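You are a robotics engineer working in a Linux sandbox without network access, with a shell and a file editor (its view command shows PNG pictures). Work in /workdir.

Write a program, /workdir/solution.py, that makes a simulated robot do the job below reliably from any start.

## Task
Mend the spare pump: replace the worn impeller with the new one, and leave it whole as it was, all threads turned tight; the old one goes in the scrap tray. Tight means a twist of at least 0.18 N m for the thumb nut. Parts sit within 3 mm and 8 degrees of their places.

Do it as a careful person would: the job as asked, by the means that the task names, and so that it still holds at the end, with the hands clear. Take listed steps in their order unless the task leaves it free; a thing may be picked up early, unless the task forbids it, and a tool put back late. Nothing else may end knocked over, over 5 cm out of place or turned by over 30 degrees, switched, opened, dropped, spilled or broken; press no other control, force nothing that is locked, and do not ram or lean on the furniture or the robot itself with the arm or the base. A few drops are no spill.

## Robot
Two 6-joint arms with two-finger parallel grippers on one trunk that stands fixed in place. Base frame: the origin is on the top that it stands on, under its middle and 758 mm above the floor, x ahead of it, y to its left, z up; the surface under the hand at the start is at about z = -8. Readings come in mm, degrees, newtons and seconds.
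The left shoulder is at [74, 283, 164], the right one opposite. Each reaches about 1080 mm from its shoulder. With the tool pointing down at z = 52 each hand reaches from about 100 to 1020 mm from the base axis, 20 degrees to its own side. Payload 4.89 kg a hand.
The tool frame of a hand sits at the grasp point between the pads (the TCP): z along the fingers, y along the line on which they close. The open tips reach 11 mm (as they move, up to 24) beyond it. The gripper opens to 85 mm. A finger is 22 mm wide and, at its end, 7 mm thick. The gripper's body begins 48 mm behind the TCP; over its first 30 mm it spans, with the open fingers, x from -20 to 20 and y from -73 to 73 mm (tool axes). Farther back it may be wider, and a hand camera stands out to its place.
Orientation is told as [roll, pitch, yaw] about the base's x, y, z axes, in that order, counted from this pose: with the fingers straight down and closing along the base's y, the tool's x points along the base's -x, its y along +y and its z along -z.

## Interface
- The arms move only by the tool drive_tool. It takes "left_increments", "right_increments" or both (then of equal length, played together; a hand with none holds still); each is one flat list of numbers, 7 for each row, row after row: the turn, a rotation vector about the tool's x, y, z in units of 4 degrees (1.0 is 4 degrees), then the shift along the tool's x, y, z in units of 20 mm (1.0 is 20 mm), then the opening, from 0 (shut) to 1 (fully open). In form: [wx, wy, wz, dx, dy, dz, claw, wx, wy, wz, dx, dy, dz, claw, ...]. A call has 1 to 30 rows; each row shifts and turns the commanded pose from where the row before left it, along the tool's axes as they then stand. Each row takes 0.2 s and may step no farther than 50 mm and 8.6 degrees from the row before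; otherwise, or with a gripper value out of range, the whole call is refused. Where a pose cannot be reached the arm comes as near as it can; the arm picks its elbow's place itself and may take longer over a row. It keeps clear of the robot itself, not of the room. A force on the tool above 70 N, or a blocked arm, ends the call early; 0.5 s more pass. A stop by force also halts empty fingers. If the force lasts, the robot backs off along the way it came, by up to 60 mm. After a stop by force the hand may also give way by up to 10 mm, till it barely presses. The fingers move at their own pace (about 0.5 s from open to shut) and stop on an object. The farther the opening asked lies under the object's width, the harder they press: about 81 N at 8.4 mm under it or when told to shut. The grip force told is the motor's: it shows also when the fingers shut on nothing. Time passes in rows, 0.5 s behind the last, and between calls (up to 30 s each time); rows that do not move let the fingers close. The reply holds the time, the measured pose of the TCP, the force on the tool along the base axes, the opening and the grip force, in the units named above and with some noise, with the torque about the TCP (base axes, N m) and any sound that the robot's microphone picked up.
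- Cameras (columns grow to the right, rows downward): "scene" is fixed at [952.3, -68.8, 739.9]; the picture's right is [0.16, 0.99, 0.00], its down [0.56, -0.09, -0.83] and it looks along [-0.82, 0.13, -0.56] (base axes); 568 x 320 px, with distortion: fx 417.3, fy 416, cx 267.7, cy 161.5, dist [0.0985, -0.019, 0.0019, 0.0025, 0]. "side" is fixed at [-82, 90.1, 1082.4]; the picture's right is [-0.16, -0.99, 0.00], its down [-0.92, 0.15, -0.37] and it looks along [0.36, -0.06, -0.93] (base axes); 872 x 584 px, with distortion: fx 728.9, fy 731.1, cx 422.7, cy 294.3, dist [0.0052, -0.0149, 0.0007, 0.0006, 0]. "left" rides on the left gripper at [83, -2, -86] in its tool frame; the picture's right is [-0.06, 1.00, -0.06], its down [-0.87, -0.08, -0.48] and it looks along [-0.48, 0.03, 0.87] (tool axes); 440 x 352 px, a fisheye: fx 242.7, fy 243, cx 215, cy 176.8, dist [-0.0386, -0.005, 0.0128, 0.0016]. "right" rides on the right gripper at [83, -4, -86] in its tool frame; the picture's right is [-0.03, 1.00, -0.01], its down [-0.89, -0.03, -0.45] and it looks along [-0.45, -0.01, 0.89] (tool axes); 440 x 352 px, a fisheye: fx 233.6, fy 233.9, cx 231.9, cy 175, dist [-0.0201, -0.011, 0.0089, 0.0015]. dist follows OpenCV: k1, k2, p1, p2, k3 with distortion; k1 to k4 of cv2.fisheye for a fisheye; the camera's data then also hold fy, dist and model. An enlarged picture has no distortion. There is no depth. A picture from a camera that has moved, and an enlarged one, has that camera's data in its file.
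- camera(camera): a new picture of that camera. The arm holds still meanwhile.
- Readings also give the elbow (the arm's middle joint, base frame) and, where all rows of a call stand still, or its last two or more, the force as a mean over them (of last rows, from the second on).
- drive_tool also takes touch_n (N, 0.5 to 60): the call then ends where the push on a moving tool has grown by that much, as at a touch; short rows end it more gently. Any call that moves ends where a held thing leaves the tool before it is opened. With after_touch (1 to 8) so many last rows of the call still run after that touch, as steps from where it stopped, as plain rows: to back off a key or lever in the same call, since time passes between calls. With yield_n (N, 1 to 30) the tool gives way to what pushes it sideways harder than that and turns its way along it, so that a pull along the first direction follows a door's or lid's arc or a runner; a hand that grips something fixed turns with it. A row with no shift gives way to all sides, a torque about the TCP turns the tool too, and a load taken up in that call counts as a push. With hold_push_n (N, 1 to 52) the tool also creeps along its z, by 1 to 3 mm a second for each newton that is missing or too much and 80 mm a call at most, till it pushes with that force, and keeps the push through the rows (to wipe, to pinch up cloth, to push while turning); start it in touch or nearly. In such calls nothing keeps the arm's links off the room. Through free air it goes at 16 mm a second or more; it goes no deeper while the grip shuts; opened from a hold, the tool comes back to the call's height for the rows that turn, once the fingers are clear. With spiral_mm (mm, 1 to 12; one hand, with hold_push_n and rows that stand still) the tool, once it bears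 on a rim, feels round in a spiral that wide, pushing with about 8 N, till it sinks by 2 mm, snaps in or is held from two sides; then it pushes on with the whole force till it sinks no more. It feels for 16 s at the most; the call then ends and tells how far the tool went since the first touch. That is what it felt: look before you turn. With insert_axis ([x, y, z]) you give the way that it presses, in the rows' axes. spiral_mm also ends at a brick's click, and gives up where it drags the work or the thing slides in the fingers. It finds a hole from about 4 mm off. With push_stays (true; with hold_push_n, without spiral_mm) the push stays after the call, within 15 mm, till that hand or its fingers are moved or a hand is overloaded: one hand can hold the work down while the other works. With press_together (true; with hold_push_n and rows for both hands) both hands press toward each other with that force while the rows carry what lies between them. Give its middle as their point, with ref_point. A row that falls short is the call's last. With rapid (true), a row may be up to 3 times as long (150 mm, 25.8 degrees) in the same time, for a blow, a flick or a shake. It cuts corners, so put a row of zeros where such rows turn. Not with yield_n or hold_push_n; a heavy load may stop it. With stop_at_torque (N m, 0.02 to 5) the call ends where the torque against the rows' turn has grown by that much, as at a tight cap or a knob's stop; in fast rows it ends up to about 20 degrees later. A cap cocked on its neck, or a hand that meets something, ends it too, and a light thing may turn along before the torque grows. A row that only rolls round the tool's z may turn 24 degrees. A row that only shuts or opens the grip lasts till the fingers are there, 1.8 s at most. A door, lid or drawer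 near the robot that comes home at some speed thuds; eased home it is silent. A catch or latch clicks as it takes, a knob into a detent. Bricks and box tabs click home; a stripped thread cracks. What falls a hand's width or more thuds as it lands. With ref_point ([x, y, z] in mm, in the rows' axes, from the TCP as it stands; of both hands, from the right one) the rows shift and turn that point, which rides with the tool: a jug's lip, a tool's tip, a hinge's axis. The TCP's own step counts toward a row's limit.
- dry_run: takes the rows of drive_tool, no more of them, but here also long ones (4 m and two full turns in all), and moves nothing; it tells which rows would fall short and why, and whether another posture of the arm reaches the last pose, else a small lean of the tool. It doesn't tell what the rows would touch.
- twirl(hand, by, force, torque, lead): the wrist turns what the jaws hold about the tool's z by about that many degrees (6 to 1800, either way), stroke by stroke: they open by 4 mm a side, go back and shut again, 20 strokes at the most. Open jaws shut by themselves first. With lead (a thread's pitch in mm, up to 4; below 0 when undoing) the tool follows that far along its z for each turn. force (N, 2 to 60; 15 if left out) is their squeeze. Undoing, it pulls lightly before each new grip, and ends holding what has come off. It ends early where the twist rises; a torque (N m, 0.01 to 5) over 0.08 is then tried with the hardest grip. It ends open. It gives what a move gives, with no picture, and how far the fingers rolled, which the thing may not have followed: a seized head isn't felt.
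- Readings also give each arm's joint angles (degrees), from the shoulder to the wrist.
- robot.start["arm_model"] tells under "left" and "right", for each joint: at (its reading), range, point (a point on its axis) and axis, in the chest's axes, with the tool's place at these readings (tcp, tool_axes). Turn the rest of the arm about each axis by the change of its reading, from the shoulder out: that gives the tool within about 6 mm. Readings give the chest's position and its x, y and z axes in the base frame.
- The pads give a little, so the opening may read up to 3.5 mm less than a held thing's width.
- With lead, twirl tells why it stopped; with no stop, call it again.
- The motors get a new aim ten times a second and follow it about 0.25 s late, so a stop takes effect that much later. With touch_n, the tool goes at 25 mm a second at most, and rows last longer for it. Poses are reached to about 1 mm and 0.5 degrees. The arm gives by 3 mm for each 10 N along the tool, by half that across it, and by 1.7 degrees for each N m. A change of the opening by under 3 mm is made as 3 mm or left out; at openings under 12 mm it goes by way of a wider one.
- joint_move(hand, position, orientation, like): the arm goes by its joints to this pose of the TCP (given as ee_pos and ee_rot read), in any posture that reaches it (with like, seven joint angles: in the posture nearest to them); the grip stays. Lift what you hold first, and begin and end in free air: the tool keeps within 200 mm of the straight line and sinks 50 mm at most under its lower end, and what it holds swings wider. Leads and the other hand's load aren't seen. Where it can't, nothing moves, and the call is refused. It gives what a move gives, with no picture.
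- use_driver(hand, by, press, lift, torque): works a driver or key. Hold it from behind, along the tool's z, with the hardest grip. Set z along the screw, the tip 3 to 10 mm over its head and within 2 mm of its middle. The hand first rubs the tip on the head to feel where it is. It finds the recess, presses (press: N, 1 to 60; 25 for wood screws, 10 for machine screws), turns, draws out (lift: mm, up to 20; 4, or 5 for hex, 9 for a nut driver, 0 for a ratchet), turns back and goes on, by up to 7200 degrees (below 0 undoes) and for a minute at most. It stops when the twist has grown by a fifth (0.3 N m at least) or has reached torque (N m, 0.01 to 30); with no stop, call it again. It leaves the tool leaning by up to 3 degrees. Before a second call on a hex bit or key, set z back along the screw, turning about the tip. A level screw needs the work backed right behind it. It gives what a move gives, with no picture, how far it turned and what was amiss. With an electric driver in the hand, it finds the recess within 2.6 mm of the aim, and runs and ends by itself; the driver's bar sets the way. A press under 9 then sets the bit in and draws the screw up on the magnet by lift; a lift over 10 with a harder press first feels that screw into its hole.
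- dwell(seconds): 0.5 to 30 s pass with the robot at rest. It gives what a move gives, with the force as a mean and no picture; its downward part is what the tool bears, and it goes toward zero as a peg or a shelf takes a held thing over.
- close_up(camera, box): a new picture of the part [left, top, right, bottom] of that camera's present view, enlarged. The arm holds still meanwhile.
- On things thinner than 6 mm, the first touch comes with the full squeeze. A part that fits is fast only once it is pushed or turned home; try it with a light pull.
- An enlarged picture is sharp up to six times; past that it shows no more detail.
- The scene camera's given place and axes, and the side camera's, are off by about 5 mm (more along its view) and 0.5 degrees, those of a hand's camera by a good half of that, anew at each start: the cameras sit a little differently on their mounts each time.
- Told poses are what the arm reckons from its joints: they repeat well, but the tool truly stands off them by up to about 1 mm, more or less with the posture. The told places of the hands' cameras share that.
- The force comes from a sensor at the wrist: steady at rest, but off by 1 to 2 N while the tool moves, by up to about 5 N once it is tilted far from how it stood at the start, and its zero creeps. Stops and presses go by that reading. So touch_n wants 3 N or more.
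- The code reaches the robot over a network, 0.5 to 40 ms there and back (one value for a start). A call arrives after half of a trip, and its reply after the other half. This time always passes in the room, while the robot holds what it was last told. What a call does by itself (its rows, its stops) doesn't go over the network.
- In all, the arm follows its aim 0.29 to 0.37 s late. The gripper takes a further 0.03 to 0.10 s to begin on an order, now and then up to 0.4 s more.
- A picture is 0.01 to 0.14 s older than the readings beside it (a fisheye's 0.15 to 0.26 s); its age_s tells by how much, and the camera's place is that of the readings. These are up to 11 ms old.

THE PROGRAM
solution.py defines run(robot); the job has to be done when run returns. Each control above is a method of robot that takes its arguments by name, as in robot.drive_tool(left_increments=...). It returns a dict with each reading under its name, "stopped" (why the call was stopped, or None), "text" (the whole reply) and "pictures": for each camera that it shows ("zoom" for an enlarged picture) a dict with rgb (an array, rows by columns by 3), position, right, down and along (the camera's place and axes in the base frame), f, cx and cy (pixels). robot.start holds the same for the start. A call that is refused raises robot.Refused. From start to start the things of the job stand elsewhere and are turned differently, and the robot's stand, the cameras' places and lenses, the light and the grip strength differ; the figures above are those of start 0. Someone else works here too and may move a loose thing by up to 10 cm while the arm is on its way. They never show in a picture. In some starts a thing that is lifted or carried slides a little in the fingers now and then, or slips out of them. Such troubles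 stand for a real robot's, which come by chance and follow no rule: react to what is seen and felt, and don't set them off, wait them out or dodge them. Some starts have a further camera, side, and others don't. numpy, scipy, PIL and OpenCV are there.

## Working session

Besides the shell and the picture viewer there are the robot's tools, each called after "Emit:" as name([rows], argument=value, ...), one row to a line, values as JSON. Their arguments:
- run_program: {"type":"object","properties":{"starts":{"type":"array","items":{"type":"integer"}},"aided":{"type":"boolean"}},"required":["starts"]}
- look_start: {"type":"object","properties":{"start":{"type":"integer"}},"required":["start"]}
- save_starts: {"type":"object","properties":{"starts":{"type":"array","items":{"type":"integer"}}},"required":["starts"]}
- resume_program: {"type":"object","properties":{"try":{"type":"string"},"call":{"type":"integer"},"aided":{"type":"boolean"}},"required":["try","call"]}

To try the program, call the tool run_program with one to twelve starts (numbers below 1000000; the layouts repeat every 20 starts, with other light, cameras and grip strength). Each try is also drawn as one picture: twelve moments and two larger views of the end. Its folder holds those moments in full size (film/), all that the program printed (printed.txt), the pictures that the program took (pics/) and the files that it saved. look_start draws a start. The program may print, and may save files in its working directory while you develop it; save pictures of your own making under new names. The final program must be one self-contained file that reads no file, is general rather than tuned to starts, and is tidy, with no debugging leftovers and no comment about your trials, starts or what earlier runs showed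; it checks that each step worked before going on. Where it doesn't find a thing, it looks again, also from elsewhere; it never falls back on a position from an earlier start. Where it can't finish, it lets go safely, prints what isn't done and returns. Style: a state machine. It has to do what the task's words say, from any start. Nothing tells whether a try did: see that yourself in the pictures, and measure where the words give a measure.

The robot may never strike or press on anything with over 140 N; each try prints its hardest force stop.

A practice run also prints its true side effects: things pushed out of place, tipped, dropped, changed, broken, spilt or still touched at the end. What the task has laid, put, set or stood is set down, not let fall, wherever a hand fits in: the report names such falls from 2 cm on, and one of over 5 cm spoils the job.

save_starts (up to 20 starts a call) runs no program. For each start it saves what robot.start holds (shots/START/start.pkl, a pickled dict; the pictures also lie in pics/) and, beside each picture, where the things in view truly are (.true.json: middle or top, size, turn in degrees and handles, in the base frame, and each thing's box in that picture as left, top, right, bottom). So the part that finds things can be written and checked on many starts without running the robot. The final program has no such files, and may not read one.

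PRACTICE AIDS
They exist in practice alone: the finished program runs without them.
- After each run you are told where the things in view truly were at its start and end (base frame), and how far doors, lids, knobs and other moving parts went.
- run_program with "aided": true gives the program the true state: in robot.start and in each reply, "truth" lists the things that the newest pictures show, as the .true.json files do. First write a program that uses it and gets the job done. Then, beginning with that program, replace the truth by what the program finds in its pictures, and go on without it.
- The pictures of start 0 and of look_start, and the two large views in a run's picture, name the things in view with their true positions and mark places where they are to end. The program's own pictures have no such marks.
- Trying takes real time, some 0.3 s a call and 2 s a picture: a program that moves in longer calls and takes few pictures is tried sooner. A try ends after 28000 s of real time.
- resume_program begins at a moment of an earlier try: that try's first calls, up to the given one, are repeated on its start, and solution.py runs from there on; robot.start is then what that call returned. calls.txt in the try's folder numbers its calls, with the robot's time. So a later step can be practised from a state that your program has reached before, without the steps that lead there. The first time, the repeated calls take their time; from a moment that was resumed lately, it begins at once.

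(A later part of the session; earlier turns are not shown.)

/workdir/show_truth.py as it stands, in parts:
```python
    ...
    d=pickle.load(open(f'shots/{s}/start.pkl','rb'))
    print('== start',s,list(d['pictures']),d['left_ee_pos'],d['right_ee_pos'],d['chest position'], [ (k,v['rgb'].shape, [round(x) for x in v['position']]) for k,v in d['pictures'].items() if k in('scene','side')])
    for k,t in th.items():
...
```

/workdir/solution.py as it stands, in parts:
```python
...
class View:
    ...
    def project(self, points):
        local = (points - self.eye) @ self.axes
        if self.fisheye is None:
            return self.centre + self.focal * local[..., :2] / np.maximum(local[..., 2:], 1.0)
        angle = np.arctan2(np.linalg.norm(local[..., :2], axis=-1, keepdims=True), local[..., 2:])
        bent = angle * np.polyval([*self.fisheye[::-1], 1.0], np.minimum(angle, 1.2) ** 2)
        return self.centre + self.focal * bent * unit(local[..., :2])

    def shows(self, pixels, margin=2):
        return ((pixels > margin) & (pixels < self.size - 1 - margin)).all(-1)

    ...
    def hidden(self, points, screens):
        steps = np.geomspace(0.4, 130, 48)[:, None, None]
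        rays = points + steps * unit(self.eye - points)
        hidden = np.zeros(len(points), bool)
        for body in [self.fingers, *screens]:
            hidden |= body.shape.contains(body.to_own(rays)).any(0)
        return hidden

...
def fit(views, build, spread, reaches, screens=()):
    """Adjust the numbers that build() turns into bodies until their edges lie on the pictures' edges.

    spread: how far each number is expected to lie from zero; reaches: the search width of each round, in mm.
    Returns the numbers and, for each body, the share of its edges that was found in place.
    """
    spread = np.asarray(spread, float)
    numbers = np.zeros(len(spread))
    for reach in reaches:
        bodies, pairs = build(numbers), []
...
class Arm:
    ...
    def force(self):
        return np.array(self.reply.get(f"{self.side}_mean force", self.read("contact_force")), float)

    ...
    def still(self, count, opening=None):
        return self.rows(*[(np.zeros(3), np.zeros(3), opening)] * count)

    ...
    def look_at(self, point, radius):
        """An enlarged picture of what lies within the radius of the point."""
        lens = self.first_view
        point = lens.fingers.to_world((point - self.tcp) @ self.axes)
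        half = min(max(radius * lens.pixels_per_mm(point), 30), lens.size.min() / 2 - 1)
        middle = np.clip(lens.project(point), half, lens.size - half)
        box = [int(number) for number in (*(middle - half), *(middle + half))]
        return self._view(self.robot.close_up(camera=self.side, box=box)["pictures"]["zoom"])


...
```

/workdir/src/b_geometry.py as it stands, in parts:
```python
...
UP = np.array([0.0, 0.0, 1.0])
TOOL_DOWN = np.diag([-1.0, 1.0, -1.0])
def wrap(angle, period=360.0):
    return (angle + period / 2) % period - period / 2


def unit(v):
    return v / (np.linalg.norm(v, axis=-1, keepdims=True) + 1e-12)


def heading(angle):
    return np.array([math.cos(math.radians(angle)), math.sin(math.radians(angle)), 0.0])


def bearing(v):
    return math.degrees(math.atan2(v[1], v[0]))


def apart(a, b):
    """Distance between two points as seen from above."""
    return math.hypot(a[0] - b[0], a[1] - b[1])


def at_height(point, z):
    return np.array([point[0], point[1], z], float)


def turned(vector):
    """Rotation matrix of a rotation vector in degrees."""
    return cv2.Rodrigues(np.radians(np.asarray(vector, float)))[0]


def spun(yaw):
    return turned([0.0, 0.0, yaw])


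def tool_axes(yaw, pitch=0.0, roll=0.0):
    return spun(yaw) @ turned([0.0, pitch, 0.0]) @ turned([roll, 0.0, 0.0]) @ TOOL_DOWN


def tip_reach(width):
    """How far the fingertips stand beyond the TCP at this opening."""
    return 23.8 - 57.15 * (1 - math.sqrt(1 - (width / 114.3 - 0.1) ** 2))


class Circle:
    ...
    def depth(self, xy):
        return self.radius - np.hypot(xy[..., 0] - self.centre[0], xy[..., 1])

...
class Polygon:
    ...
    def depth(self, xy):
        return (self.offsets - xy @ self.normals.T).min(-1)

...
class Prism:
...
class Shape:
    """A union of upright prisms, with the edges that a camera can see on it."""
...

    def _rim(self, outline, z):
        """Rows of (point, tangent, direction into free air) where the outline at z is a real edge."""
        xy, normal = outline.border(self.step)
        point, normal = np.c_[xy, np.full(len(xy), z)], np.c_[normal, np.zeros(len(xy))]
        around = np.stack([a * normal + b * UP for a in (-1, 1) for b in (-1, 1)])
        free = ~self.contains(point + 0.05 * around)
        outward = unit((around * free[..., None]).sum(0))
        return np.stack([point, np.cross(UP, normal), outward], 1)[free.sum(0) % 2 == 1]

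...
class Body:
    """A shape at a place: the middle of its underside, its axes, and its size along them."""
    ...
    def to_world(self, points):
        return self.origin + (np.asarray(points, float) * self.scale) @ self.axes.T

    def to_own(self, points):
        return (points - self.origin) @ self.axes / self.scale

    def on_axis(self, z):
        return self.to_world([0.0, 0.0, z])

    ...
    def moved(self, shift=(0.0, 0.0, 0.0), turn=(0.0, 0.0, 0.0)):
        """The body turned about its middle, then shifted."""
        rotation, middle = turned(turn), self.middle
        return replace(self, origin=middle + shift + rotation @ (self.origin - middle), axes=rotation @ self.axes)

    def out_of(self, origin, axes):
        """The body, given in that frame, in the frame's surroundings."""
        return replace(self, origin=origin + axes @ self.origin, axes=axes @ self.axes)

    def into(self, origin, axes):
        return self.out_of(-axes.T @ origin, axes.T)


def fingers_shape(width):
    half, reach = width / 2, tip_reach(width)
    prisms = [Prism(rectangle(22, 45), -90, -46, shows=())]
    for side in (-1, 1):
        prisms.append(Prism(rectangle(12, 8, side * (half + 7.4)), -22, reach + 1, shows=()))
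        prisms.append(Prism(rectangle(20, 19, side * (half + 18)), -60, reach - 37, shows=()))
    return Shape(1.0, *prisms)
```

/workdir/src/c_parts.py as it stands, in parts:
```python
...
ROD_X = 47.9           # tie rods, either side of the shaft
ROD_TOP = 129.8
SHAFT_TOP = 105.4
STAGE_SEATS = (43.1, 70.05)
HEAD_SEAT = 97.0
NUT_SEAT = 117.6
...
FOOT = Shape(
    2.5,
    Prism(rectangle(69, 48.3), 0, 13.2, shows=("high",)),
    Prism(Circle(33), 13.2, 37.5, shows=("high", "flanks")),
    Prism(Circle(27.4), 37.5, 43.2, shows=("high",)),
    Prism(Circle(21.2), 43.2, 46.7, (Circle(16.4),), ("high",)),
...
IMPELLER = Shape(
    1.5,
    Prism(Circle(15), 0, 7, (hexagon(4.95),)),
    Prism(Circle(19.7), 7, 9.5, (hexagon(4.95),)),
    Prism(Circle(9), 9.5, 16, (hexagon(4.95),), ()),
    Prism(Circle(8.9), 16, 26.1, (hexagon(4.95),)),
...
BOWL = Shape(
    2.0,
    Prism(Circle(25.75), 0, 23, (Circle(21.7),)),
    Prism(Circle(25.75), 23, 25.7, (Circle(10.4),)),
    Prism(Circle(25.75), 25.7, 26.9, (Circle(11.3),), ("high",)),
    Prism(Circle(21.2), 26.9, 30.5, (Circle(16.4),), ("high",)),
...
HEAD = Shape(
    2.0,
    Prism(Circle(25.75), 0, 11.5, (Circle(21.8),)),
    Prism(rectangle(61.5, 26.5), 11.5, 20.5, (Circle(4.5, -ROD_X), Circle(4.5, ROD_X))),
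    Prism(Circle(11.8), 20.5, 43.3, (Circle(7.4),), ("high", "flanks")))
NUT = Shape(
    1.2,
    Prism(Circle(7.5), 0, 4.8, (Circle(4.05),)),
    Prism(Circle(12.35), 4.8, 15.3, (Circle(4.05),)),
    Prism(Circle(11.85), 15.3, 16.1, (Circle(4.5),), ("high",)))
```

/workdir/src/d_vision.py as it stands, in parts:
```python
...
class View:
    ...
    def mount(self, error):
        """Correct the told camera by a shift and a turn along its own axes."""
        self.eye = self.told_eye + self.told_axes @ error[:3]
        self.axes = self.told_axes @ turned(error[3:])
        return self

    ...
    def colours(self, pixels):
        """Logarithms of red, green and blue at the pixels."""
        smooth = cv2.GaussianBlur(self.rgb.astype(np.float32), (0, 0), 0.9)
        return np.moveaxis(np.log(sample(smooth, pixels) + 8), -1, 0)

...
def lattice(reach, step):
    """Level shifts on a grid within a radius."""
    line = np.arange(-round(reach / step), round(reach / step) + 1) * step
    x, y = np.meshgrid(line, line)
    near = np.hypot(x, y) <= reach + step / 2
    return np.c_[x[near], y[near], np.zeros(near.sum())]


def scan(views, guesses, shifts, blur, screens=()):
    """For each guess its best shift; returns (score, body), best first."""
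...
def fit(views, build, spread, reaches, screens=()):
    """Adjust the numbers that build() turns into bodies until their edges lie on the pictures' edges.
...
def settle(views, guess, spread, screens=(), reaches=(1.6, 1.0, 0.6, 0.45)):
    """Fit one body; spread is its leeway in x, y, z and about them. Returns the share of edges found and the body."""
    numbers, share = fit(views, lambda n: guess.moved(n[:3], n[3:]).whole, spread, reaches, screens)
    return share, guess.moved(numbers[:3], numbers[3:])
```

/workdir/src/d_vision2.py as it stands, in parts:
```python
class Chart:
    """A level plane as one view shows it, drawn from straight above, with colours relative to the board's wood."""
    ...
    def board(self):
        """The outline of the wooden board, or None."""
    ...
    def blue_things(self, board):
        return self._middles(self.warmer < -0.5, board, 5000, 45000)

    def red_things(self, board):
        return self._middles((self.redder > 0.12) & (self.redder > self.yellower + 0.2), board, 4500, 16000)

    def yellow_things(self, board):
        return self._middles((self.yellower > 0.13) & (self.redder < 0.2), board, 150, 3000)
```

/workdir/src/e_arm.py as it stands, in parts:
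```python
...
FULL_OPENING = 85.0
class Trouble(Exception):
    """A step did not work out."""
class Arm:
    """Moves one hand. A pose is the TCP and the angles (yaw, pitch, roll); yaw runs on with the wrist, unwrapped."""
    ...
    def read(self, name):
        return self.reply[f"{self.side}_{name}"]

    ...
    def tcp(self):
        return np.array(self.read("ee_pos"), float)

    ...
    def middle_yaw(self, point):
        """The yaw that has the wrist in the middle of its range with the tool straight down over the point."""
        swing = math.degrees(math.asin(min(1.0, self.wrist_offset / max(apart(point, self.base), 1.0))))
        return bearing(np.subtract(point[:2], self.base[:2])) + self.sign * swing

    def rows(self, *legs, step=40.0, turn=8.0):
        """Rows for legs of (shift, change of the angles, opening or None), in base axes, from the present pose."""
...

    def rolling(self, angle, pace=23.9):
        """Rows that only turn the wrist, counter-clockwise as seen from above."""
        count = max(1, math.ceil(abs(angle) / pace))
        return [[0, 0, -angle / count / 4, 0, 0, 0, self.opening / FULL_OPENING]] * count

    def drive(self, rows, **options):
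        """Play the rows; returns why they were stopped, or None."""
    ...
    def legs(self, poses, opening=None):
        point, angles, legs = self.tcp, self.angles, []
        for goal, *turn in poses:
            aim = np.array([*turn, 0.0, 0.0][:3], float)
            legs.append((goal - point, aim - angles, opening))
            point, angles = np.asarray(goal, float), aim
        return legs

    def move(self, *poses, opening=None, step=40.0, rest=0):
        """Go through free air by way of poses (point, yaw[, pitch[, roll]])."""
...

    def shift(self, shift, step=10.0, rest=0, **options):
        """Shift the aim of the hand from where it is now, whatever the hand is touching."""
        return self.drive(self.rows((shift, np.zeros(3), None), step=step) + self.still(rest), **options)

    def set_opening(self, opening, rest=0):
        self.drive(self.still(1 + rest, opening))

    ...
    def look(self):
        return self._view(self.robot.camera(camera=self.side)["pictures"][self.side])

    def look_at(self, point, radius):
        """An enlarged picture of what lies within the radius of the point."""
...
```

View /workdir/pics/v.png

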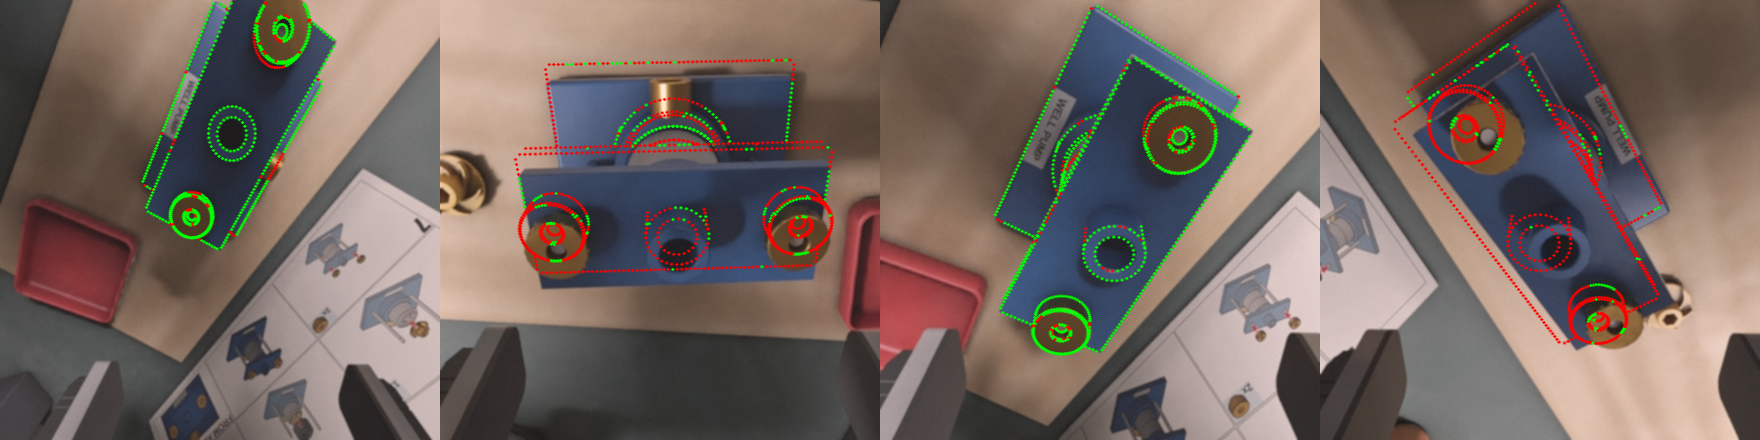

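```bash
cd /workdir && python3 - <<'E'
s=open('src/b_geometry.py').read()
s=s.replace('''    def _rim(self, outline, z):''','''    def distance(self, points):
        z = points[..., 2]
        return np.min([np.hypot(np.minimum(prism.outline.depth(points[..., :2]), 0), np.clip(z, prism.low, prism.high) - z)
                       for prism in self.prisms], 0)

    def _rim(self, outline, z):''')
s=s.replace('''def tip_reach(width):''','''def tool_angles(axes, near_yaw):
    """Yaw, pitch and roll of tool axes, with the yaw that is nearest to the given one."""
    turn = axes @ TOOL_DOWN
    pitch, roll = np.degrees([-math.asin(turn[2, 0]), math.atan2(turn[2, 1], turn[2, 2])])
    return near_yaw + wrap(bearing(turn[:, 0]) - near_yaw), pitch, roll


def tip_reach(width):''')
s=s.replace('''    return Shape(1.0, *prisms)
''','''    return Shape(1.0, *prisms)


def hand_balls(width):
    """Balls (x, y, z, radius) that fill the hand, in its own frame; the last is its camera."""
    fingers = [(0, side * (width / 2 + out), z, radius) for side in (-1, 1)
               for out, z, radius in ((2, 14, 11), (7, -8, 15), (16, -35, 24))]
    return np.array([*fingers, (0, 0, -90, 42), (0, 0, -135, 42), (50, 0, -105, 25), (83, 0, -92, 30)], float)
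''')
open('src/b_geometry.py','w').write(s)
s=open('src/c_parts.py').read()
s=s.rstrip()+'''
TRAY = Shape(5.0, Prism(Circle(68), 0, 28, shows=()))


@dataclass
class Kind:
    """How one kind of part is handled."""
    name: str
    shape: Shape
    symmetry: float   # the turn after which it looks and fits the same; 0 if it is round
    width: float      # where the pads take it
    tips: float       # height of the fingertips above its underside
    radius: float     # of the room that it needs
    entry: float      # height on the pump at which its underside begins to thread on

    def turns(self, step):
        return np.arange(0, max(self.symmetry, 1), step)


THUMB_NUT = Kind("thumb nut", NUT, 0, 24.7, 5.0, 13, ROD_TOP)
PUMP_HEAD = Kind("pump head", HEAD, 180, 53.0, 9.5, 67, ROD_TOP - 11.5)
STAGE_BOWL = Kind("stage bowl", BOWL, 0, 51.5, 12.0, 26, SHAFT_TOP)
STAGE_IMPELLER = Kind("impeller", IMPELLER, 60, 17.8, 17.2, 20, SHAFT_TOP)


@dataclass(eq=False)
class Part:
    kind: Kind
    seat: np.ndarray   # where it belongs, in the foot's own frame
    slack: float = 0.0  # how far above that it sits
    body: Body = None  # where it was last seen off the pump
    worn: bool = False


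def pump_parts():
    """The parts that stand on the foot, in the order of assembly."""
    stages = [Part(kind, seat * UP) for seat in STAGE_SEATS for kind in (STAGE_IMPELLER, STAGE_BOWL)]
    nuts = [Part(THUMB_NUT, np.array([x, 0.0, NUT_SEAT]), slack=1.0) for x in (-ROD_X, ROD_X)]
    return [*stages, Part(PUMP_HEAD, HEAD_SEAT * UP), *nuts]


def assembled(foot, parts):
    """The foot with those of the parts on it that can be seen."""
    shown = [part for part in parts if part.kind is not STAGE_IMPELLER or part in parts[-2:]]
    return replace(foot, riders=tuple(
        Body(part.kind.shape, part.seat * foot.scale + part.slack * UP, np.eye(3), foot.scale) for part in shown))


def sized(wide, tall):
    return np.array([wide, wide, tall], float)


'''
open('src/c_parts.py','w').write(s)
s=open('src/e_arm.py').read()
s=s.replace('''    def shift(self, shift''','''    def feel_to(self, pose, touch, step=5.0):
        """Go to the pose, but stop at a push of so many newtons; returns how far the hand stayed above it."""
        self.drive(self.rows(*self.legs([pose]), step=step, turn=2.0), touch_n=touch)
        return self.tcp[2] - pose[0][2]

    def shift(self, shift''')
s=s.replace('''    def rolling(self, angle, pace=23.9):
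        """Rows that only turn the wrist, counter-clockwise as seen from above."""
        count = max(1, math.ceil(abs(angle) / pace))
        return [[0, 0, -angle / count / 4, 0, 0, 0, self.opening / FULL_OPENING]] * count
''','''    def rolling(self, angle, pace=23.9, lead=0.0):
        """Rows that turn the wrist counter-clockwise as seen from above, rising by the lead with each turn."""
        count = max(1, math.ceil(abs(angle) / pace))
        return [[0, 0, -angle / count / 4, 0, 0, -angle / count / 360 * lead / 20, self.opening / FULL_OPENING]] * count
''')
open('src/e_arm.py','w').write(s.rstrip()+'\n\n\n')
E
cat > src/f_job.py <<'E'
# ---------------------------------------------------------------- the job

TRAVEL_Z = 215.0         # above the board: whatever is held clears the pump
LOOKOUTS = ((290, 0, 410), (330, 150, 400), (330, -150, 400), (400, 0, 430))
GOOD_FIT = 0.62          # share of a body's edges that has to be found in place
FINGER_ROOM = 13.0       # how much wider than a part the fingers open
PITCH = 1.27             # of the tie rods' thread
TIGHT = 0.30             # N m
WORN_TINT = 0.3          # how much less yellow than the new impeller the worn one is


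class Job:
    def __init__(self, robot):
        self.arm, self.other_arm = Arm(robot, "left"), Arm(robot, "right")
        self.board, self.board_z = None, 0.0
        self.foot = self.tray = None
        self.stack = pump_parts()   # what is on the pump
        self.spare = Part(STAGE_IMPELLER, None)
        self.waiting = [self.spare]  # what is still to be fitted, the next part last
        self.scrap = None           # the worn impeller, once it is in the tray
        self.part = None            # what is being worked on
        self.held = None            # its body in the frame of the hand
        self.brass_tint = None

    # ------------------------------------------------------------ what is where

    @property
    def pump(self):
        return assembled(self.foot, self.stack)

    def in_hand(self):
        return [self.held.out_of(self.arm.tcp, self.arm.axes)] if self.held else []

    def seated(self, part):
        return Body(part.kind.shape, self.foot.to_world(part.seat) + part.slack * UP, self.foot.axes, self.foot.scale)

    def standing(self, kind, point, yaw):
        return Body(kind.shape, at_height(point, self.board_z), spun(yaw), self.foot.scale)

    def surroundings(self, part):
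        others = [other.body for other in self.waiting if other is not part and other.body]
        return [*self.pump.whole, self.tray, *others]

    def clearance(self, part, pose):
        """The least gap between the hand, open round the part at that pose, and all else."""
        balls = hand_balls(self.width_of(part) + FINGER_ROOM)
        centres = pose[0] + balls[:, :3] @ tool_axes(*pose[1:]).T
        gaps = [(body.shape.distance(body.to_own(centres)) - balls[:, 3]).min() for body in self.surroundings(part)]
        return min(*gaps, self.board.depth(centres[-1, :2]) + 45)

    def width_of(self, part):
        return part.kind.width * self.foot.scale[0]

    def grip_point(self, part, body):
        return body.on_axis(part.kind.tips) + tip_reach(self.width_of(part)) * UP

    def yaw_near_middle(self, point, yaw, period=360.0):
        middle = self.arm.middle_yaw(point)
        return middle + wrap(yaw - middle, period)

    def carrying_pose(self, origin, yaw, part_yaw=None, period=0):
        """The pose of the hand, near that yaw, that has the held part upright at the origin."""
        axes = tool_axes(yaw)
        axis = axes @ self.held.axes[:, 2]
        axes = turned(unit(np.cross(axis, UP)) * math.degrees(math.acos(np.clip(axis[2], -1, 1)))) @ axes
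        if period:
            axes = spun(wrap(part_yaw - bearing(axes @ self.held.axes[:, 0]), period)) @ axes
        return (origin - axes @ self.held.origin, *tool_angles(axes, yaw))

    # ------------------------------------------------------------ moving

    def travel(self, point, *angles, opening=None):
        """Go up, across and down to a pose."""
        arm, z = self.arm, max(self.board_z + TRAVEL_Z, point[2])
        poses = [(at_height(arm.tcp, z), *arm.angles)] if arm.tcp[2] < z - 5 else []
        if max(z, arm.tcp[2]) > point[2] + 5:
            poses.append((at_height(point, max(z, arm.tcp[2])), *angles))
        arm.move(*poses, (np.asarray(point, float), *angles), opening=opening, rest=1)

    def touch_height(self, point, yaw, highest, lowest):
        """The height of the surface under the point, felt with the shut fingertips."""
        reach = tip_reach(0)
        self.travel(at_height(point, highest + reach), yaw, opening=0)
        if self.arm.feel_to((at_height(point, lowest + reach), yaw), touch=4, step=2.5) < 1.5:
            raise Trouble("the fingertips found nothing to touch")
        return self.arm.tcp[2] - reach

    def grip(self, part, pose):
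        """From just above it, take the part."""
        arm, width = self.arm, self.width_of(part)
        arm.move((pose[0] + (part.kind.shape.height - part.kind.tips + 6) * UP, *pose[1:]), opening=width + FINGER_ROOM)
        if arm.feel_to(pose, touch=8) > 2:
            raise Trouble(f"the fingers met something on their way to the {part.kind.name}")
        arm.set_opening(width - 9, rest=2)
        if not -4.5 < arm.width - width < 2.5:
            raise Trouble(f"the fingers did not close on the {part.kind.name}")

    def let_go(self, part):
        self.arm.set_opening(self.width_of(part) + FINGER_ROOM, rest=1)
        self.held = None

    # ------------------------------------------------------------ looking

    def lookouts(self):
        for point in LOOKOUTS:
            self.travel(np.array(point, float), 0.0)
            yield self.arm.look()

    def look_down_on(self, point, radius, above):
        """A picture with the camera straight over the point."""
        yaw = self.arm.middle_yaw(point)
        self.travel(point + 83 * heading(yaw) + above * UP, yaw)
        return self.arm.look_at(point, radius)

    def spot_pump(self, view, sizes):
        """The foot's rough place, from a blue thing in the view and a closer look at it; or None."""
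        for point in Chart(view, self.board_z + 50).blue_things(self.board)[:3]:
            above = self.look_down_on(at_height(point, self.board_z + 120), 105, 115)
            guesses = [assembled(Body(FOOT, at_height(point, self.board_z), spun(yaw), size), self.stack)
                       for yaw in range(0, 180, 6) for size in sizes]
            score, foot = scan([above], guesses, lattice(42, 3), 2.5, self.in_hand())[0]
            if score > 0.14:
                return foot, above
        return None, None

    def ring_of_views(self):
        centre, views = self.foot.on_axis(NUT_SEAT), []
        for turn in (-120, 0, 120):
            self.travel(centre + 82 * UP, self.arm.middle_yaw(centre) + turn, opening=FULL_OPENING)
            views.append(self.arm.look_at(centre, 74))
        return views

    def calibrate(self, above, ring, tall):
        """Fit the pump's place and size, the nuts' heights and the camera's mount to the views."""
        rough = [assembled(Body(FOOT, at_height(self.foot.origin, self.board_z), spun(self.foot.yaw + turn), sized(wide, tall)),
                           self.stack) for turn in (-3, 0, 3) for wide in np.arange(0.88, 1.13, 0.04)]
        seen = [scan([view.mount(np.zeros(6))], rough, lattice(16, 1.5), 1.5)[0][1] for view in ring]
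        origin, yaw, wide = (np.mean(values, 0) for values in zip(*((b.origin, wrap(b.yaw - self.foot.yaw), b.scale[0]) for b in seen)))
        lens = np.mean([(origin - body.origin) @ view.axes for view, body in zip(ring, seen)], 0)

        def build(numbers):
            self.arm.mount_error = np.r_[lens, 0, 0, 0] + numbers[:6]
            for view in (above, *ring):
                view.mount(self.arm.mount_error)
            self.stack[-2].slack, self.stack[-1].slack = 1 + numbers[6:8]
            foot = Body(FOOT, origin + [*numbers[8:10], 0], turned(numbers[10:13]) @ spun(self.foot.yaw + yaw),
                        sized(wide + numbers[13], tall + numbers[14]))
            return assembled(foot, self.stack).whole

        spread = [2.5, 2.5, 5, 0.4, 0.4, 0.4, 1.5, 1.5, 2, 2, 0.2, 0.2, 2, 0.04, 0.002]
        numbers, share = fit([above, *ring], build, spread, (4, 2.5, 1.6, 1.0, 0.6))
        self.foot = build(numbers)[0]
        LOG("calib", share, self.foot.origin, self.foot.yaw, self.foot.tilt, self.foot.scale[1:], self.arm.mount_error, 1 + numbers[6:8])
        if share < 0.7:
            raise Trouble("the views of the pump do not agree")

    def pump_yaw(self):
        """The hand's yaw for work on the shaft: the fingers close across the line of the tie rods."""
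        return self.yaw_near_middle(self.foot.origin, self.foot.yaw, 180)

    def view_pump(self, yaw):
        """A picture of the pump from over it, or from beside it where a held part is in the way."""
        self.travel(self.foot.on_axis(NUT_SEAT) + 90 * UP + (83 * heading(yaw) if self.held else 0), yaw)
        top = self.seated(self.stack[-1]).top[2] if self.stack else self.foot.on_axis(STAGE_SEATS[0])[2]
        return self.arm.look_at(at_height(self.foot.origin, top - 10), 78)

    def fit_pump(self, views, reach):
        guesses = [self.pump.moved(turn=turn * UP) for turn in (-6, -3, 0, 3, 6)]
        guess = scan(views, guesses, lattice(reach, 1.0), 1.0, self.in_hand())[0][1]
        return settle(views, guess, [2, 2, 0.3, 0.01, 0.01, 3], self.in_hand())

    def check_pump(self, yaw):
        """Look whether the pump stands where it stood, and find it again if not; returns the last picture."""
        view = self.view_pump(yaw)
        share, foot = self.fit_pump([view], 8)
        LOG("pump", share, foot.origin - self.foot.origin, wrap(foot.yaw - self.foot.yaw)); SHOW(view, foot.whole, self.in_hand())
        if share > GOOD_FIT and apart(foot.origin, self.foot.origin) < 0.7 and abs(wrap(foot.yaw - self.foot.yaw)) < 0.6:
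            return view
        if share <= GOOD_FIT:
            foot = next(filter(None, (self.spot_pump(view, [self.foot.scale])[0] for view in self.lookouts())), None)
            if foot is None:
                raise Trouble("the pump is not to be found")
        self.foot = replace(self.foot, origin=at_height(foot.origin, self.board_z),
                            axes=self.foot.axes @ spun(wrap(foot.yaw - self.foot.yaw, 180)))
        middle = self.arm.middle_yaw(self.foot.origin)
        views = [self.view_pump(middle + turn) for turn in (-90, 90)]
        share, foot = self.fit_pump(views, 8)
        LOG("pump again", share, foot.origin, foot.yaw)
        if share <= GOOD_FIT:
            raise Trouble("the pump does not look as it should")
        self.foot = replace(foot, origin=at_height(foot.origin, self.board_z))
        return views[-1]

    def look_in_hand(self):
        """See how the part sits in the fingers now."""
        arm, body = self.arm, self.in_hand()[0]
        view = arm.look_at(body.middle, min(self.part.kind.radius, 55) + 14)
        share, seen = settle([view], body, [1, 1, 0.5, 1, 1, 2 if self.part.kind.symmetry else 0.01], self.pump.whole)
        LOG("in hand", self.part.kind.name, share, (seen.origin - body.origin) @ arm.axes, seen.into(arm.tcp, arm.axes).origin, seen.tilt, wrap(seen.yaw - body.yaw)); SHOW(view, [seen], self.pump.whole)
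        self.held = seen.into(arm.tcp, arm.axes)

    def grip_yaw(self, part, body):
        point = self.grip_point(part, body)
        turns = (body.yaw, body.yaw + 180) if part.kind is PUMP_HEAD else range(0, 360, 15)
        yaws = [yaw for yaw in (self.yaw_near_middle(point, turn) for turn in turns)
                if abs(yaw - self.arm.middle_yaw(point)) < self.arm.wrist_range - 8]
        return max(yaws, key=lambda yaw: min(self.clearance(part, (point, yaw)), 22) - 0.01 * abs(yaw - self.pump_yaw()))

    def look_closely(self, part, guess):
        """Hover over the place where the part should stand; returns its body or None, and the picture."""
        kind, screens = part.kind, self.surroundings(part)
        self.travel(self.grip_point(part, guess) + (kind.shape.height - kind.tips + 35) * UP, self.grip_yaw(part, guess),
                    opening=self.width_of(part) + FINGER_ROOM + 12)
        view = self.arm.look_at(guess.middle, kind.radius + 24)
        guesses = [guess.moved(turn=turn * UP) for turn in kind.turns(5)]
        fits = [settle([view], body, [2, 2, 0.4, 0.01, 0.01, 4 if kind.symmetry else 0.01], screens)
                for _, body in scan([view], guesses, lattice(22, 1.0), 0.8, screens)[:2]]
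        share, body = max(fits, key=lambda result: result[0])
        LOG("close", kind.name, share, body.origin - guess.origin, body.yaw); SHOW(view, [body], screens)
        return (body if share > GOOD_FIT else None), view

    # ------------------------------------------------------------ the states; each returns the next one

    def clear_way(self):
        """Swing the other arm round to its far side."""
        arm = self.other_arm
        start, radius = bearing(arm.tcp - arm.base), apart(arm.tcp, arm.base)
        twist = arm.yaw - arm.middle_yaw(arm.tcp)
        poses = []
        for share in np.linspace(0, 1, 24):
            point = arm.base + (radius + (540 - radius) * share) * heading(start + (-120 - start) * share)
            poses.append((at_height(point, 430), arm.middle_yaw(point) + twist * (1 - share)))
        if arm.drive(arm.rows(*arm.legs(poses), step=90, turn=20), rapid=True):
            raise Trouble("the right arm met something on its way aside")
        return self.survey

    def survey(self):
        for view in self.lookouts():
            self.board = Chart(view, self.board_z).board() or self.board
            if self.board is None:
                continue
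            chart = Chart(view, self.board_z + 15)
            self.hints = chart.yellow_things(self.board)
            for point in chart.red_things(self.board)[:1]:
                self.tray = Body(TRAY, at_height(point, self.board_z), np.eye(3), np.ones(3))
                self.foot, self.above = self.spot_pump(view, [sized(0.95, 0.97), sized(1.03, 1.06)])
                if self.foot:
                    return self.measure
        raise Trouble("the board, the pump or the scrap tray is not to be seen")

    def measure(self):
        centre = self.foot.origin
        yaw = self.arm.middle_yaw(centre)
        top = self.touch_height(centre, yaw, 175, 110)
        spot, yaw = self.free_spot(self.stack[-1], self.hints)
        self.board_z = self.touch_height(spot, yaw, 24, -20)
        LOG("touch", top, self.board_z, spot)
        self.calibrate(self.above, self.ring_of_views(), (top - self.board_z) / (HEAD_SEAT + HEAD.height))
        return self.inspect_spare

    def free_spot(self, part, avoid=()):
        """A place on the board near the pump with room for the part and the hand; and the hand's yaw there."""
        spots = at_height(self.foot.origin, self.board_z) + lattice(420, 10)
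        room = np.min([body.shape.distance(body.to_own(spots + 5 * UP)) for body in self.surroundings(part)]
                      + [np.linalg.norm((spots - point)[:, :2], axis=1) - 30 for point in avoid], 0) - part.kind.radius
        edge = self.board.depth(spots[:, :2]) - part.kind.radius
        reach = [np.linalg.norm((spots - arm.base)[:, :2], axis=1) for arm in (self.arm, self.other_arm)]
        cost = (np.linalg.norm(spots - self.foot.origin, axis=1)
                + 10 * np.maximum(42 - room, 0) + 10 * np.maximum(22 - edge, 0))
        usable = np.flatnonzero((room > 12) & (edge > 0) & (reach[0] > 270) & (reach[1] > 200))
        for spot in spots[usable[np.argsort(cost[usable])]][:300]:
            body = self.standing(part.kind, spot, 0.0)
            point = self.grip_point(part, body)
            for turn in sorted(range(-135, 136, 15), key=abs):
                yaw = self.arm.middle_yaw(spot) + turn
                if self.clearance(part, (point, yaw)) > 18:
                    return spot, yaw
        raise Trouble(f"the board has no room for the {part.kind.name}")

    def inspect_spare(self):
        for point in sorted(self.hints, key=lambda point: -apart(point, self.foot.origin)):
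            self.spare.body, view = self.look_closely(self.spare, self.standing(STAGE_IMPELLER, point, 0.0))
            if self.spare.body:
                return self.choose
        raise Trouble("the new impeller is not to be found")
E
echo
```

```text
(no output)
```

```bash
cd /workdir && python3 - <<'E'
s=open('src/f_job.py').read()
s=s.replace('''            if self.spare.body:
                return self.choose
''','''            if self.spare.body:
                self.brass_tint = impeller_tint(view, self.spare.body, [self.spare.body])
                LOG("tint", self.brass_tint)
                return self.choose
''')
s=s.replace('''class Job:
''','''def impeller_tint(view, body, screens):
    """How yellow, as against rust red, the impeller's disc looks."""
    own = lattice(18, 1.5)
    points = body.to_world(own[np.linalg.norm(own, axis=1) > 11] + 10 * UP)
    pixels = view.project(points)
    red, green, blue = view.colours(pixels[view.shows(pixels) & ~view.hidden(points, screens)])
    return float(np.median(2 * green - red - blue))


class Job:
''')
s+='''
    def choose(self):
        if self.scrap is None:
            self.part = self.stack[-1]
            return self.unscrew if self.part.kind is THUMB_NUT else self.lift_off
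        if self.waiting:
            self.part = self.waiting[-1]
            return self.fetch
        return self.tighten

    def take_nut(self, nut, turn):
        """Grip a nut on its rod, with the wrist that far from its middle."""
        point = self.grip_point(nut, self.seated(nut))
        yaw = self.arm.middle_yaw(point) + turn
        self.travel(point + 45 * UP, yaw, opening=self.width_of(nut) + FINGER_ROOM)
        self.rest = self.arm.force
        self.grip(nut, (point, yaw))
        LOG("nut gripped", self.arm.tcp - point, self.arm.force - self.rest, self.arm.width - self.width_of(nut), self.arm.read("grasp_force"))

    def unscrew(self):
        arm, nut = self.arm, self.part
        width, swing = self.width_of(nut), arm.wrist_range - 2
        self.check_pump(self.pump_yaw())
        self.take_nut(nut, -swing)
        start = arm.tcp
        for stroke in range(14):
            arm.drive(arm.rolling(2 * swing, lead=PITCH) + arm.rows((2 * UP, np.zeros(3), None)) + arm.still(2))
            LOG("stroke", stroke, arm.reply["stopped"], arm.tcp - start, arm.force - self.rest, arm.twist)
            if self.rest[2] - arm.force[2] < 1.8:
                break
            arm.drive(arm.rows((-2 * UP, np.zeros(3), None)) + arm.still(2, width + 9) + arm.rolling(-2 * swing)
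                      + arm.still(1) + arm.still(2, width - 4.5))
        else:
            raise Trouble("a thumb nut does not come off")
        self.held = self.seated(nut).moved((arm.tcp - start)[2] * UP).into(arm.tcp, arm.axes)
        self.stack.remove(nut)
        self.waiting.insert(-1, nut)
        arm.shift(16 * UP, step=4, touch_n=6)
        return self.set_aside

    def lift_off(self):
        arm, part = self.arm, self.part
        view = self.check_pump(self.pump_yaw() + (0 if part.kind is PUMP_HEAD else 25))
        if part.kind is STAGE_IMPELLER:
            tint = impeller_tint(view, self.seated(part), self.pump.whole)
            LOG("tint", tint, self.brass_tint)
            part.worn = tint < self.brass_tint - WORN_TINT
        point, yaw = self.grip_point(part, self.seated(part)), self.pump_yaw()
        self.travel(at_height(point, self.foot.top[2] + 50), yaw, opening=self.width_of(part) + FINGER_ROOM)
        rest = arm.force
        self.grip(part, (point, yaw))
        LOG("gripped", part.kind.name, arm.tcp - point, arm.force - rest, arm.width - self.width_of(part), arm.read("grasp_force"))
        self.held = self.seated(part).into(arm.tcp, arm.axes)
        self.stack.remove(part)
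        rise = (part.kind.entry - part.seat[2]) * self.foot.scale[2] + 6
        for k in range(5):
            arm.shift(rise / 5 * UP, step=5, rest=2)
            LOG("   up", arm.reply["stopped"], arm.tcp - point, arm.force - rest)
        if part.worn:
            self.spare.seat = part.seat
            return self.discard
        self.waiting.insert(-1, part)
        return self.set_aside

    def put_down(self, spot, yaw):
        arm, part = self.arm, self.part
        self.travel(*self.carrying_pose(spot + 30 * UP, yaw))
        self.look_in_hand()
        arm.move(self.carrying_pose(spot + 8 * UP, yaw))
        short = arm.feel_to(self.carrying_pose(spot - 8 * UP, yaw), touch=4, step=2.5)
        part.body = self.in_hand()[0]
        LOG("put", part.kind.name, short - 8, part.body.origin, arm.reply["stopped"])
        self.let_go(part)

    def set_aside(self):
        self.put_down(*self.free_spot(self.part))
        self.part.body = self.standing(self.part.kind, self.part.body.origin, self.part.body.yaw)
        return self.choose

    def discard(self):
        view = self.look_down_on(self.tray.origin, 170, TRAVEL_Z + 20)
        points = Chart(view, self.board_z + 22).red_things(self.board)
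        self.tray = replace(self.tray, origin=at_height(points[0], self.board_z))
        spot = self.tray.origin + 4 * UP
        self.put_down(spot, self.yaw_near_middle(spot, -90))
        self.scrap = self.part
        return self.choose

    def fetch(self):
        arm, part = self.arm, self.part
        body, _ = self.look_closely(part, part.body)
        if body is None:
            raise Trouble(f"the {part.kind.name} is not where it was")
        part.body = body
        self.grip(part, (self.grip_point(part, body), self.grip_yaw(part, body)))
        self.held = body.into(arm.tcp, arm.axes)
        return self.screw_on if part.kind is THUMB_NUT else self.fit_on

    def offer_pose(self, height):
        """The pose that has the held part in line with its seat, its underside at that height of the pump."""
        part = self.part
        return self.carrying_pose(self.foot.to_world([*part.seat[:2], height]), self.pump_yaw(), self.foot.yaw, part.kind.symmetry)

    def fit_on(self):
        arm, part = self.arm, self.part
        self.check_pump(self.pump_yaw())
        self.travel(*self.offer_pose(part.kind.entry + 22))
        self.look_in_hand()
        arm.move(self.offer_pose(part.kind.entry + 8), rest=2)
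        rest = arm.force
        for height in np.linspace(part.kind.entry - 3, part.seat[2], 7):
            pose = self.offer_pose(height)
            arm.drive(arm.rows(*arm.legs([pose]), step=2.5) + arm.still(2), touch_n=25)
            LOG("   down", height, arm.reply["stopped"], arm.tcp - pose[0], arm.force - rest, arm.read("torque"))
        arm.drive(arm.still(8), hold_push_n=22)
        LOG("   push", arm.reply["stopped"], arm.tcp - pose[0], arm.force - rest, arm.read("torque"))
        if arm.tcp[2] - pose[0][2] > 2:
            raise Trouble("not seated")
        arm.drive(arm.still(4), hold_push_n=2)
        self.let_go(part)
        self.waiting.remove(part)
        self.stack.append(part)
        return self.choose

    def screw_on(self):
        arm, nut = self.arm, self.part
        width, swing = self.width_of(nut), arm.wrist_range - 2
        self.check_pump(self.pump_yaw())
        tip = self.foot.to_world([*nut.seat[:2], ROD_TOP])
        yaw = arm.middle_yaw(tip) + swing
        self.travel(*self.carrying_pose(tip + 22 * UP, yaw))
        self.look_in_hand()
        arm.move(self.carrying_pose(tip + 6 * UP, yaw), rest=2)
        rest = arm.force
        seat = self.carrying_pose(self.foot.to_world(nut.seat), yaw)[0]
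        arm.feel_to(self.carrying_pose(tip - 10 * UP, yaw), touch=4, step=1.5)
        LOG("nut touch", arm.reply["stopped"], arm.tcp - seat, arm.force - rest)
        arm.drive(arm.rolling(-2 * swing, 14), hold_push_n=4, stop_at_torque=0.15)
        LOG("first", arm.reply["stopped"], arm.tcp - seat, arm.force - rest, arm.twist, arm.yaw - yaw)
        arm.shift(3 * UP, rest=2)
        LOG("pull", arm.tcp - seat, arm.force - rest)
        arm.shift(-2 * UP, rest=2)
        for stroke in range(10):
            arm.drive(arm.still(2, width + 9) + arm.rolling(yaw - arm.yaw) + arm.still(1) + arm.still(2, width - 4))
            stopped = arm.drive(arm.rolling(-2 * swing, 23.9 if arm.tcp[2] - seat[2] > 2.5 else 12, lead=PITCH), stop_at_torque=0.1)
            LOG("stroke", stroke, stopped, arm.tcp - seat, arm.force - rest, arm.twist, arm.yaw - yaw, arm.read("grasp_force"))
            if stopped:
                break
        for k in range(12):
            arm.drive(arm.rolling(-3) + arm.still(3))
            LOG("   tight", arm.yaw - yaw, arm.twist, arm.reply.get("sound"))
            if abs(arm.twist) > 0.4:
                break
        LOG(arm.reply["text"])
        self.let_go(nut)
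        nut.slack = 0.0
        self.waiting.remove(nut)
        self.stack.append(nut)
        return self.choose

    def tighten(self):
        self.check_pump(self.pump_yaw())
        return None
'''
open('src/f_job.py','w').write(s)
E
cat > dev/harness.py <<'E'
import sys, types, pickle, base64, time, traceback
import numpy as np, cv2
np.set_printoptions(precision=2, suppress=True, linewidth=200)
M = types.ModuleType('mend'); sys.modules['mend'] = M
exec(compile(SRC, 'mend', 'exec'), M.__dict__)
FULL = []
class Counted:
    def __init__(s, robot, n): s.__dict__.update(robot=robot, n=n, t=0)
    def __getattr__(s, k):
        f = getattr(s.robot, k)
        if k in ('start', 'Refused'): return f
        def g(**kw):
            s.n += 1; r = f(**kw); s.t = r.get('time_s', s.t)
            extra = {k: v for k, v in r.items() if not k.startswith(('left_', 'right_', 'chest', 'head pan')) and k not in ('text', 'pictures', 'truth', 'time_s', 'stopped')}
            if extra and k not in ('camera', 'close_up', 'dry_run'): M.LOG('      !', str(extra)[:300])
            return r
        return g
def run(robot):
    R = Counted(robot, CALL); out = open('log.txt', 'w'); views = []
    def LOG(*a): print(f'[{R.n} {R.t:.0f}]', *[f'{x:.2f}' if isinstance(x, float) else x for x in a], file=out, flush=True)
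    def SHOW(view, bodies, screens=()):
        views.append((R.n, state.__name__, {k: v for k, v in view.__dict__.items() if k not in ('shade', '_grains')}, bodies, list(screens)))
    M.LOG, M.SHOW = LOG, SHOW
    exec(PATCH, M.__dict__)
    if STATE:
        job, name = pickle.loads(base64.b64decode(STATE))
        for a in (job.arm, job.other_arm):
            a.robot = R
            if 'left_ee_pos' in robot.start: a.reply = robot.start
        state = getattr(job, name)
    else:
        job = M.Job(R); state = job.clear_way
    states = {}
    try:
        while state:
            for a in (job.arm, job.other_arm): a.robot = None
            keep = job.arm.first_view.shade; job.arm.first_view.shade = None
            states[R.n] = pickle.dumps((job, state.__name__))
            job.arm.first_view.shade = keep
            for a in (job.arm, job.other_arm): a.robot = R
            LOG('==', state.__name__, job.part.kind.name if job.part else '')
            state = job.step(state) if hasattr(job, 'step') else state()
        print('END ok', R.n)
    except Exception as e:
        LOG(traceback.format_exc()); print('END', R.n, repr(e))
    pickle.dump(states, open('states.pkl', 'wb')); pickle.dump(views, open('views.pkl', 'wb'))
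E
cat > dev/mk.py <<'E'
"""mk.py [patch.py|-] [run call]"""
import sys,glob,pickle,base64
src=''.join(open(f).read() for f in sorted(glob.glob('/workdir/src/*.py')))
a=sys.argv[1:]; patch=open(a[0]).read() if a and a[0]!='-' else ''
st,call='',0
if len(a)>2: call=int(a[2]); st=base64.b64encode(pickle.load(open(f'/workdir/runs/{a[1]}/states.pkl','rb'))[call]).decode()
compile(src,'mend','exec'); open('/workdir/dev/mend.py','w').write(src)
open('/workdir/solution.py','w').write(f'SRC={src!r}\nPATCH={patch!r}\nSTATE={st!r}\nCALL={call}\n'+open('/workdir/dev/harness.py').read())
E
cat > dev/p_nut.py <<'E'
def choose(self):
    self.k=getattr(self,'k',0)+1; self.above=None
    if self.k==1: self.part=self.stack[-1]; return self.unscrew
    if self.k==2: return self.fetch
    return self.tighten
Job.choose=choose
E
python3 dev/mk.py dev/p_nut.py
```

```text
(no output)
```

Emit:
run_program(starts=[9,17,19], aided=true)

```text
start 9: the program ran to its end; ended at 146 s after 53 calls; force stops 0; side effects: the hand isn't clear of wp head; picture: runs/014_start9/film.png
truly, at the start (base frame, mm): spare pump foot middle [319.0, -28.0, 73.0], turned -78.0 degrees; impeller middle [252.0, 221.0, 19.0], turned -84.0 degrees; stage bowl middle [319.0, -28.0, 67.0], turned -78.0 degrees; stage bowl middle [319.0, -28.0, 95.0], turned -78.0 degrees; pump head middle [319.0, -28.0, 128.0], turned -78.0 degrees; thumb nut middle [308.0, 21.0, 135.0], turned -78.0 degrees; thumb nut middle [329.0, -77.0, 135.0], turned -78.0 degrees; scrap top [288.0, -260.0, 10.0], turned 94.0 degrees; spare pump leaflet middle [618.0, -238.0, 127.0], turned -85.0 degrees; pump parts board middle [318.0, 49.0, 2.0], turned -86.0 degrees; scrap tray middle [288.0, -260.0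, 19.0], turned 94.0 degrees
truly, at the end (base frame, mm): spare pump foot middle [319.0, -28.0, 73.0], turned -78.0 degrees; impeller middle [252.0, 221.0, 19.0], turned -84.0 degrees; stage bowl middle [318.0, -28.0, 67.0], turned -78.0 degrees; stage bowl middle [318.0, -28.0, 95.0], turned -78.0 degrees; pump head middle [318.0, -28.0, 128.0], turned -78.0 degrees; thumb nut middle [371.0, 124.0, 14.0], turned -88.0 degrees; thumb nut middle [329.0, -77.0, 135.0], turned -78.0 degrees; scrap top [288.0, -260.0, 10.0], turned 94.0 degrees; pump parts board middle [318.0, 49.0, 2.0], turned -86.0 degrees; scrap tray middle [288.0, -260.0, 19.0], turned 94.0 degrees
END 53 Trouble('the fingers did not close on the thumb nut')

start 17: the program ran to its end; ended at 248 s after 85 calls; force stops 0; side effects: none; picture: runs/014_start17/film.png
truly, at the start (base frame, mm): spare pump foot middle [316.0, -8.0, 64.0], turned -61.0 degrees; impeller middle [207.0, 202.0, 17.0], turned 81.0 degrees; stage bowl middle [315.0, -8.0, 59.0], turned -61.0 degrees; stage bowl middle [315.0, -8.0, 83.0], turned -61.0 degrees; pump head middle [315.0, -8.0, 112.0], turned -61.0 degrees; thumb nut middle [294.0, 31.0, 120.0], turned -89.0 degrees; thumb nut middle [337.0, -47.0, 120.0], turned 52.0 degrees; scrap top [294.0, -268.0, 10.0], turned -161.0 degrees; tomato seedling middle [498.0, 186.0, 55.0], turned 159.0 degrees; spare pump leaflet middle [569.0, -102.0, 120.0], turned -77.0 degrees; pump parts board middle [288.0, 38.0, 2.0], turned -81.0 degrees
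truly, at the end (base frame, mm): spare pump foot middle [316.0, -7.0, 64.0], turned -61.0 degrees; impeller middle [207.0, 202.0, 17.0], turned 81.0 degrees; stage bowl middle [315.0, -8.0, 59.0], turned -61.0 degrees; stage bowl middle [315.0, -8.0, 83.0], turned -61.0 degrees; pump head middle [315.0, -7.0, 113.0], turned -60.0 degrees; thumb nut middle [294.0, 31.0, 118.0], turned 48.0 degrees; thumb nut middle [337.0, -46.0, 120.0], turned 53.0 degrees; scrap top [294.0, -268.0, 10.0], turned -161.0 degrees; pump parts board middle [288.0, 38.0, 2.0], turned -81.0 degrees; spare pump leaflet middle [569.0, -102.0, 120.0], turned -77.0 degrees; tomato seedling middle [498.0, 186.0, 55.0], turned 159.0 degrees; scrap tray middle [294.0, -268.0, 19.0], turned -161.0 degrees
END ok 85

start 19: the program ran to its end; ended at 256 s after 87 calls; force stops 0; side effects: none; picture: runs/014_start19/film.png
truly, at the start (base frame, mm): spare pump foot middle [322.0, -109.0, 62.0], turned -78.0 degrees; impeller middle [279.0, 22.0, 14.0], turned -132.0 degrees; stage bowl middle [321.0, -110.0, 57.0], turned -78.0 degrees; stage bowl middle [321.0, -110.0, 82.0], turned -78.0 degrees; pump head middle [321.0, -110.0, 112.0], turned -78.0 degrees; thumb nut middle [311.0, -63.0, 118.0], turned -78.0 degrees; thumb nut middle [331.0, -156.0, 118.0], turned -78.0 degrees; scrap top [283.0, -289.0, 6.0], turned 106.0 degrees; starch bottle middle [543.0, 106.0, 108.0], turned -137.0 degrees; putty carton middle [316.0, -500.0, 89.0], turned -31.0 degrees; spare pump leaflet middle [541.0, -234.0, 120.0], turned -85.0 degrees; scrap tray middle [283.0, -289.0, 14.0], turned 106.0 degrees
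truly, at the end (base frame, mm): spare pump foot middle [322.0, -109.0, 62.0], turned -78.0 degrees; impeller middle [279.0, 22.0, 14.0], turned -132.0 degrees; pump head middle [321.0, -109.0, 111.0], turned -78.0 degrees; thumb nut middle [311.0, -63.0, 118.0], turned -179.0 degrees; thumb nut middle [331.0, -155.0, 118.0], turned -78.0 degrees; scrap top [283.0, -289.0, 6.0], turned 106.0 degrees; pump parts board middle [286.0, 16.0, -2.0], turned -84.0 degrees; scrap tray middle [283.0, -289.0, 14.0], turned 106.0 degrees; spare pump leaflet middle [541.0, -234.0, 120.0], turned -85.0 degrees; starch bottle middle [543.0, 106.0, 108.0], turned -137.0 degrees; putty carton middle [316.0, -500.0, 89.0], turned -31.0 degrees
END ok 87
```

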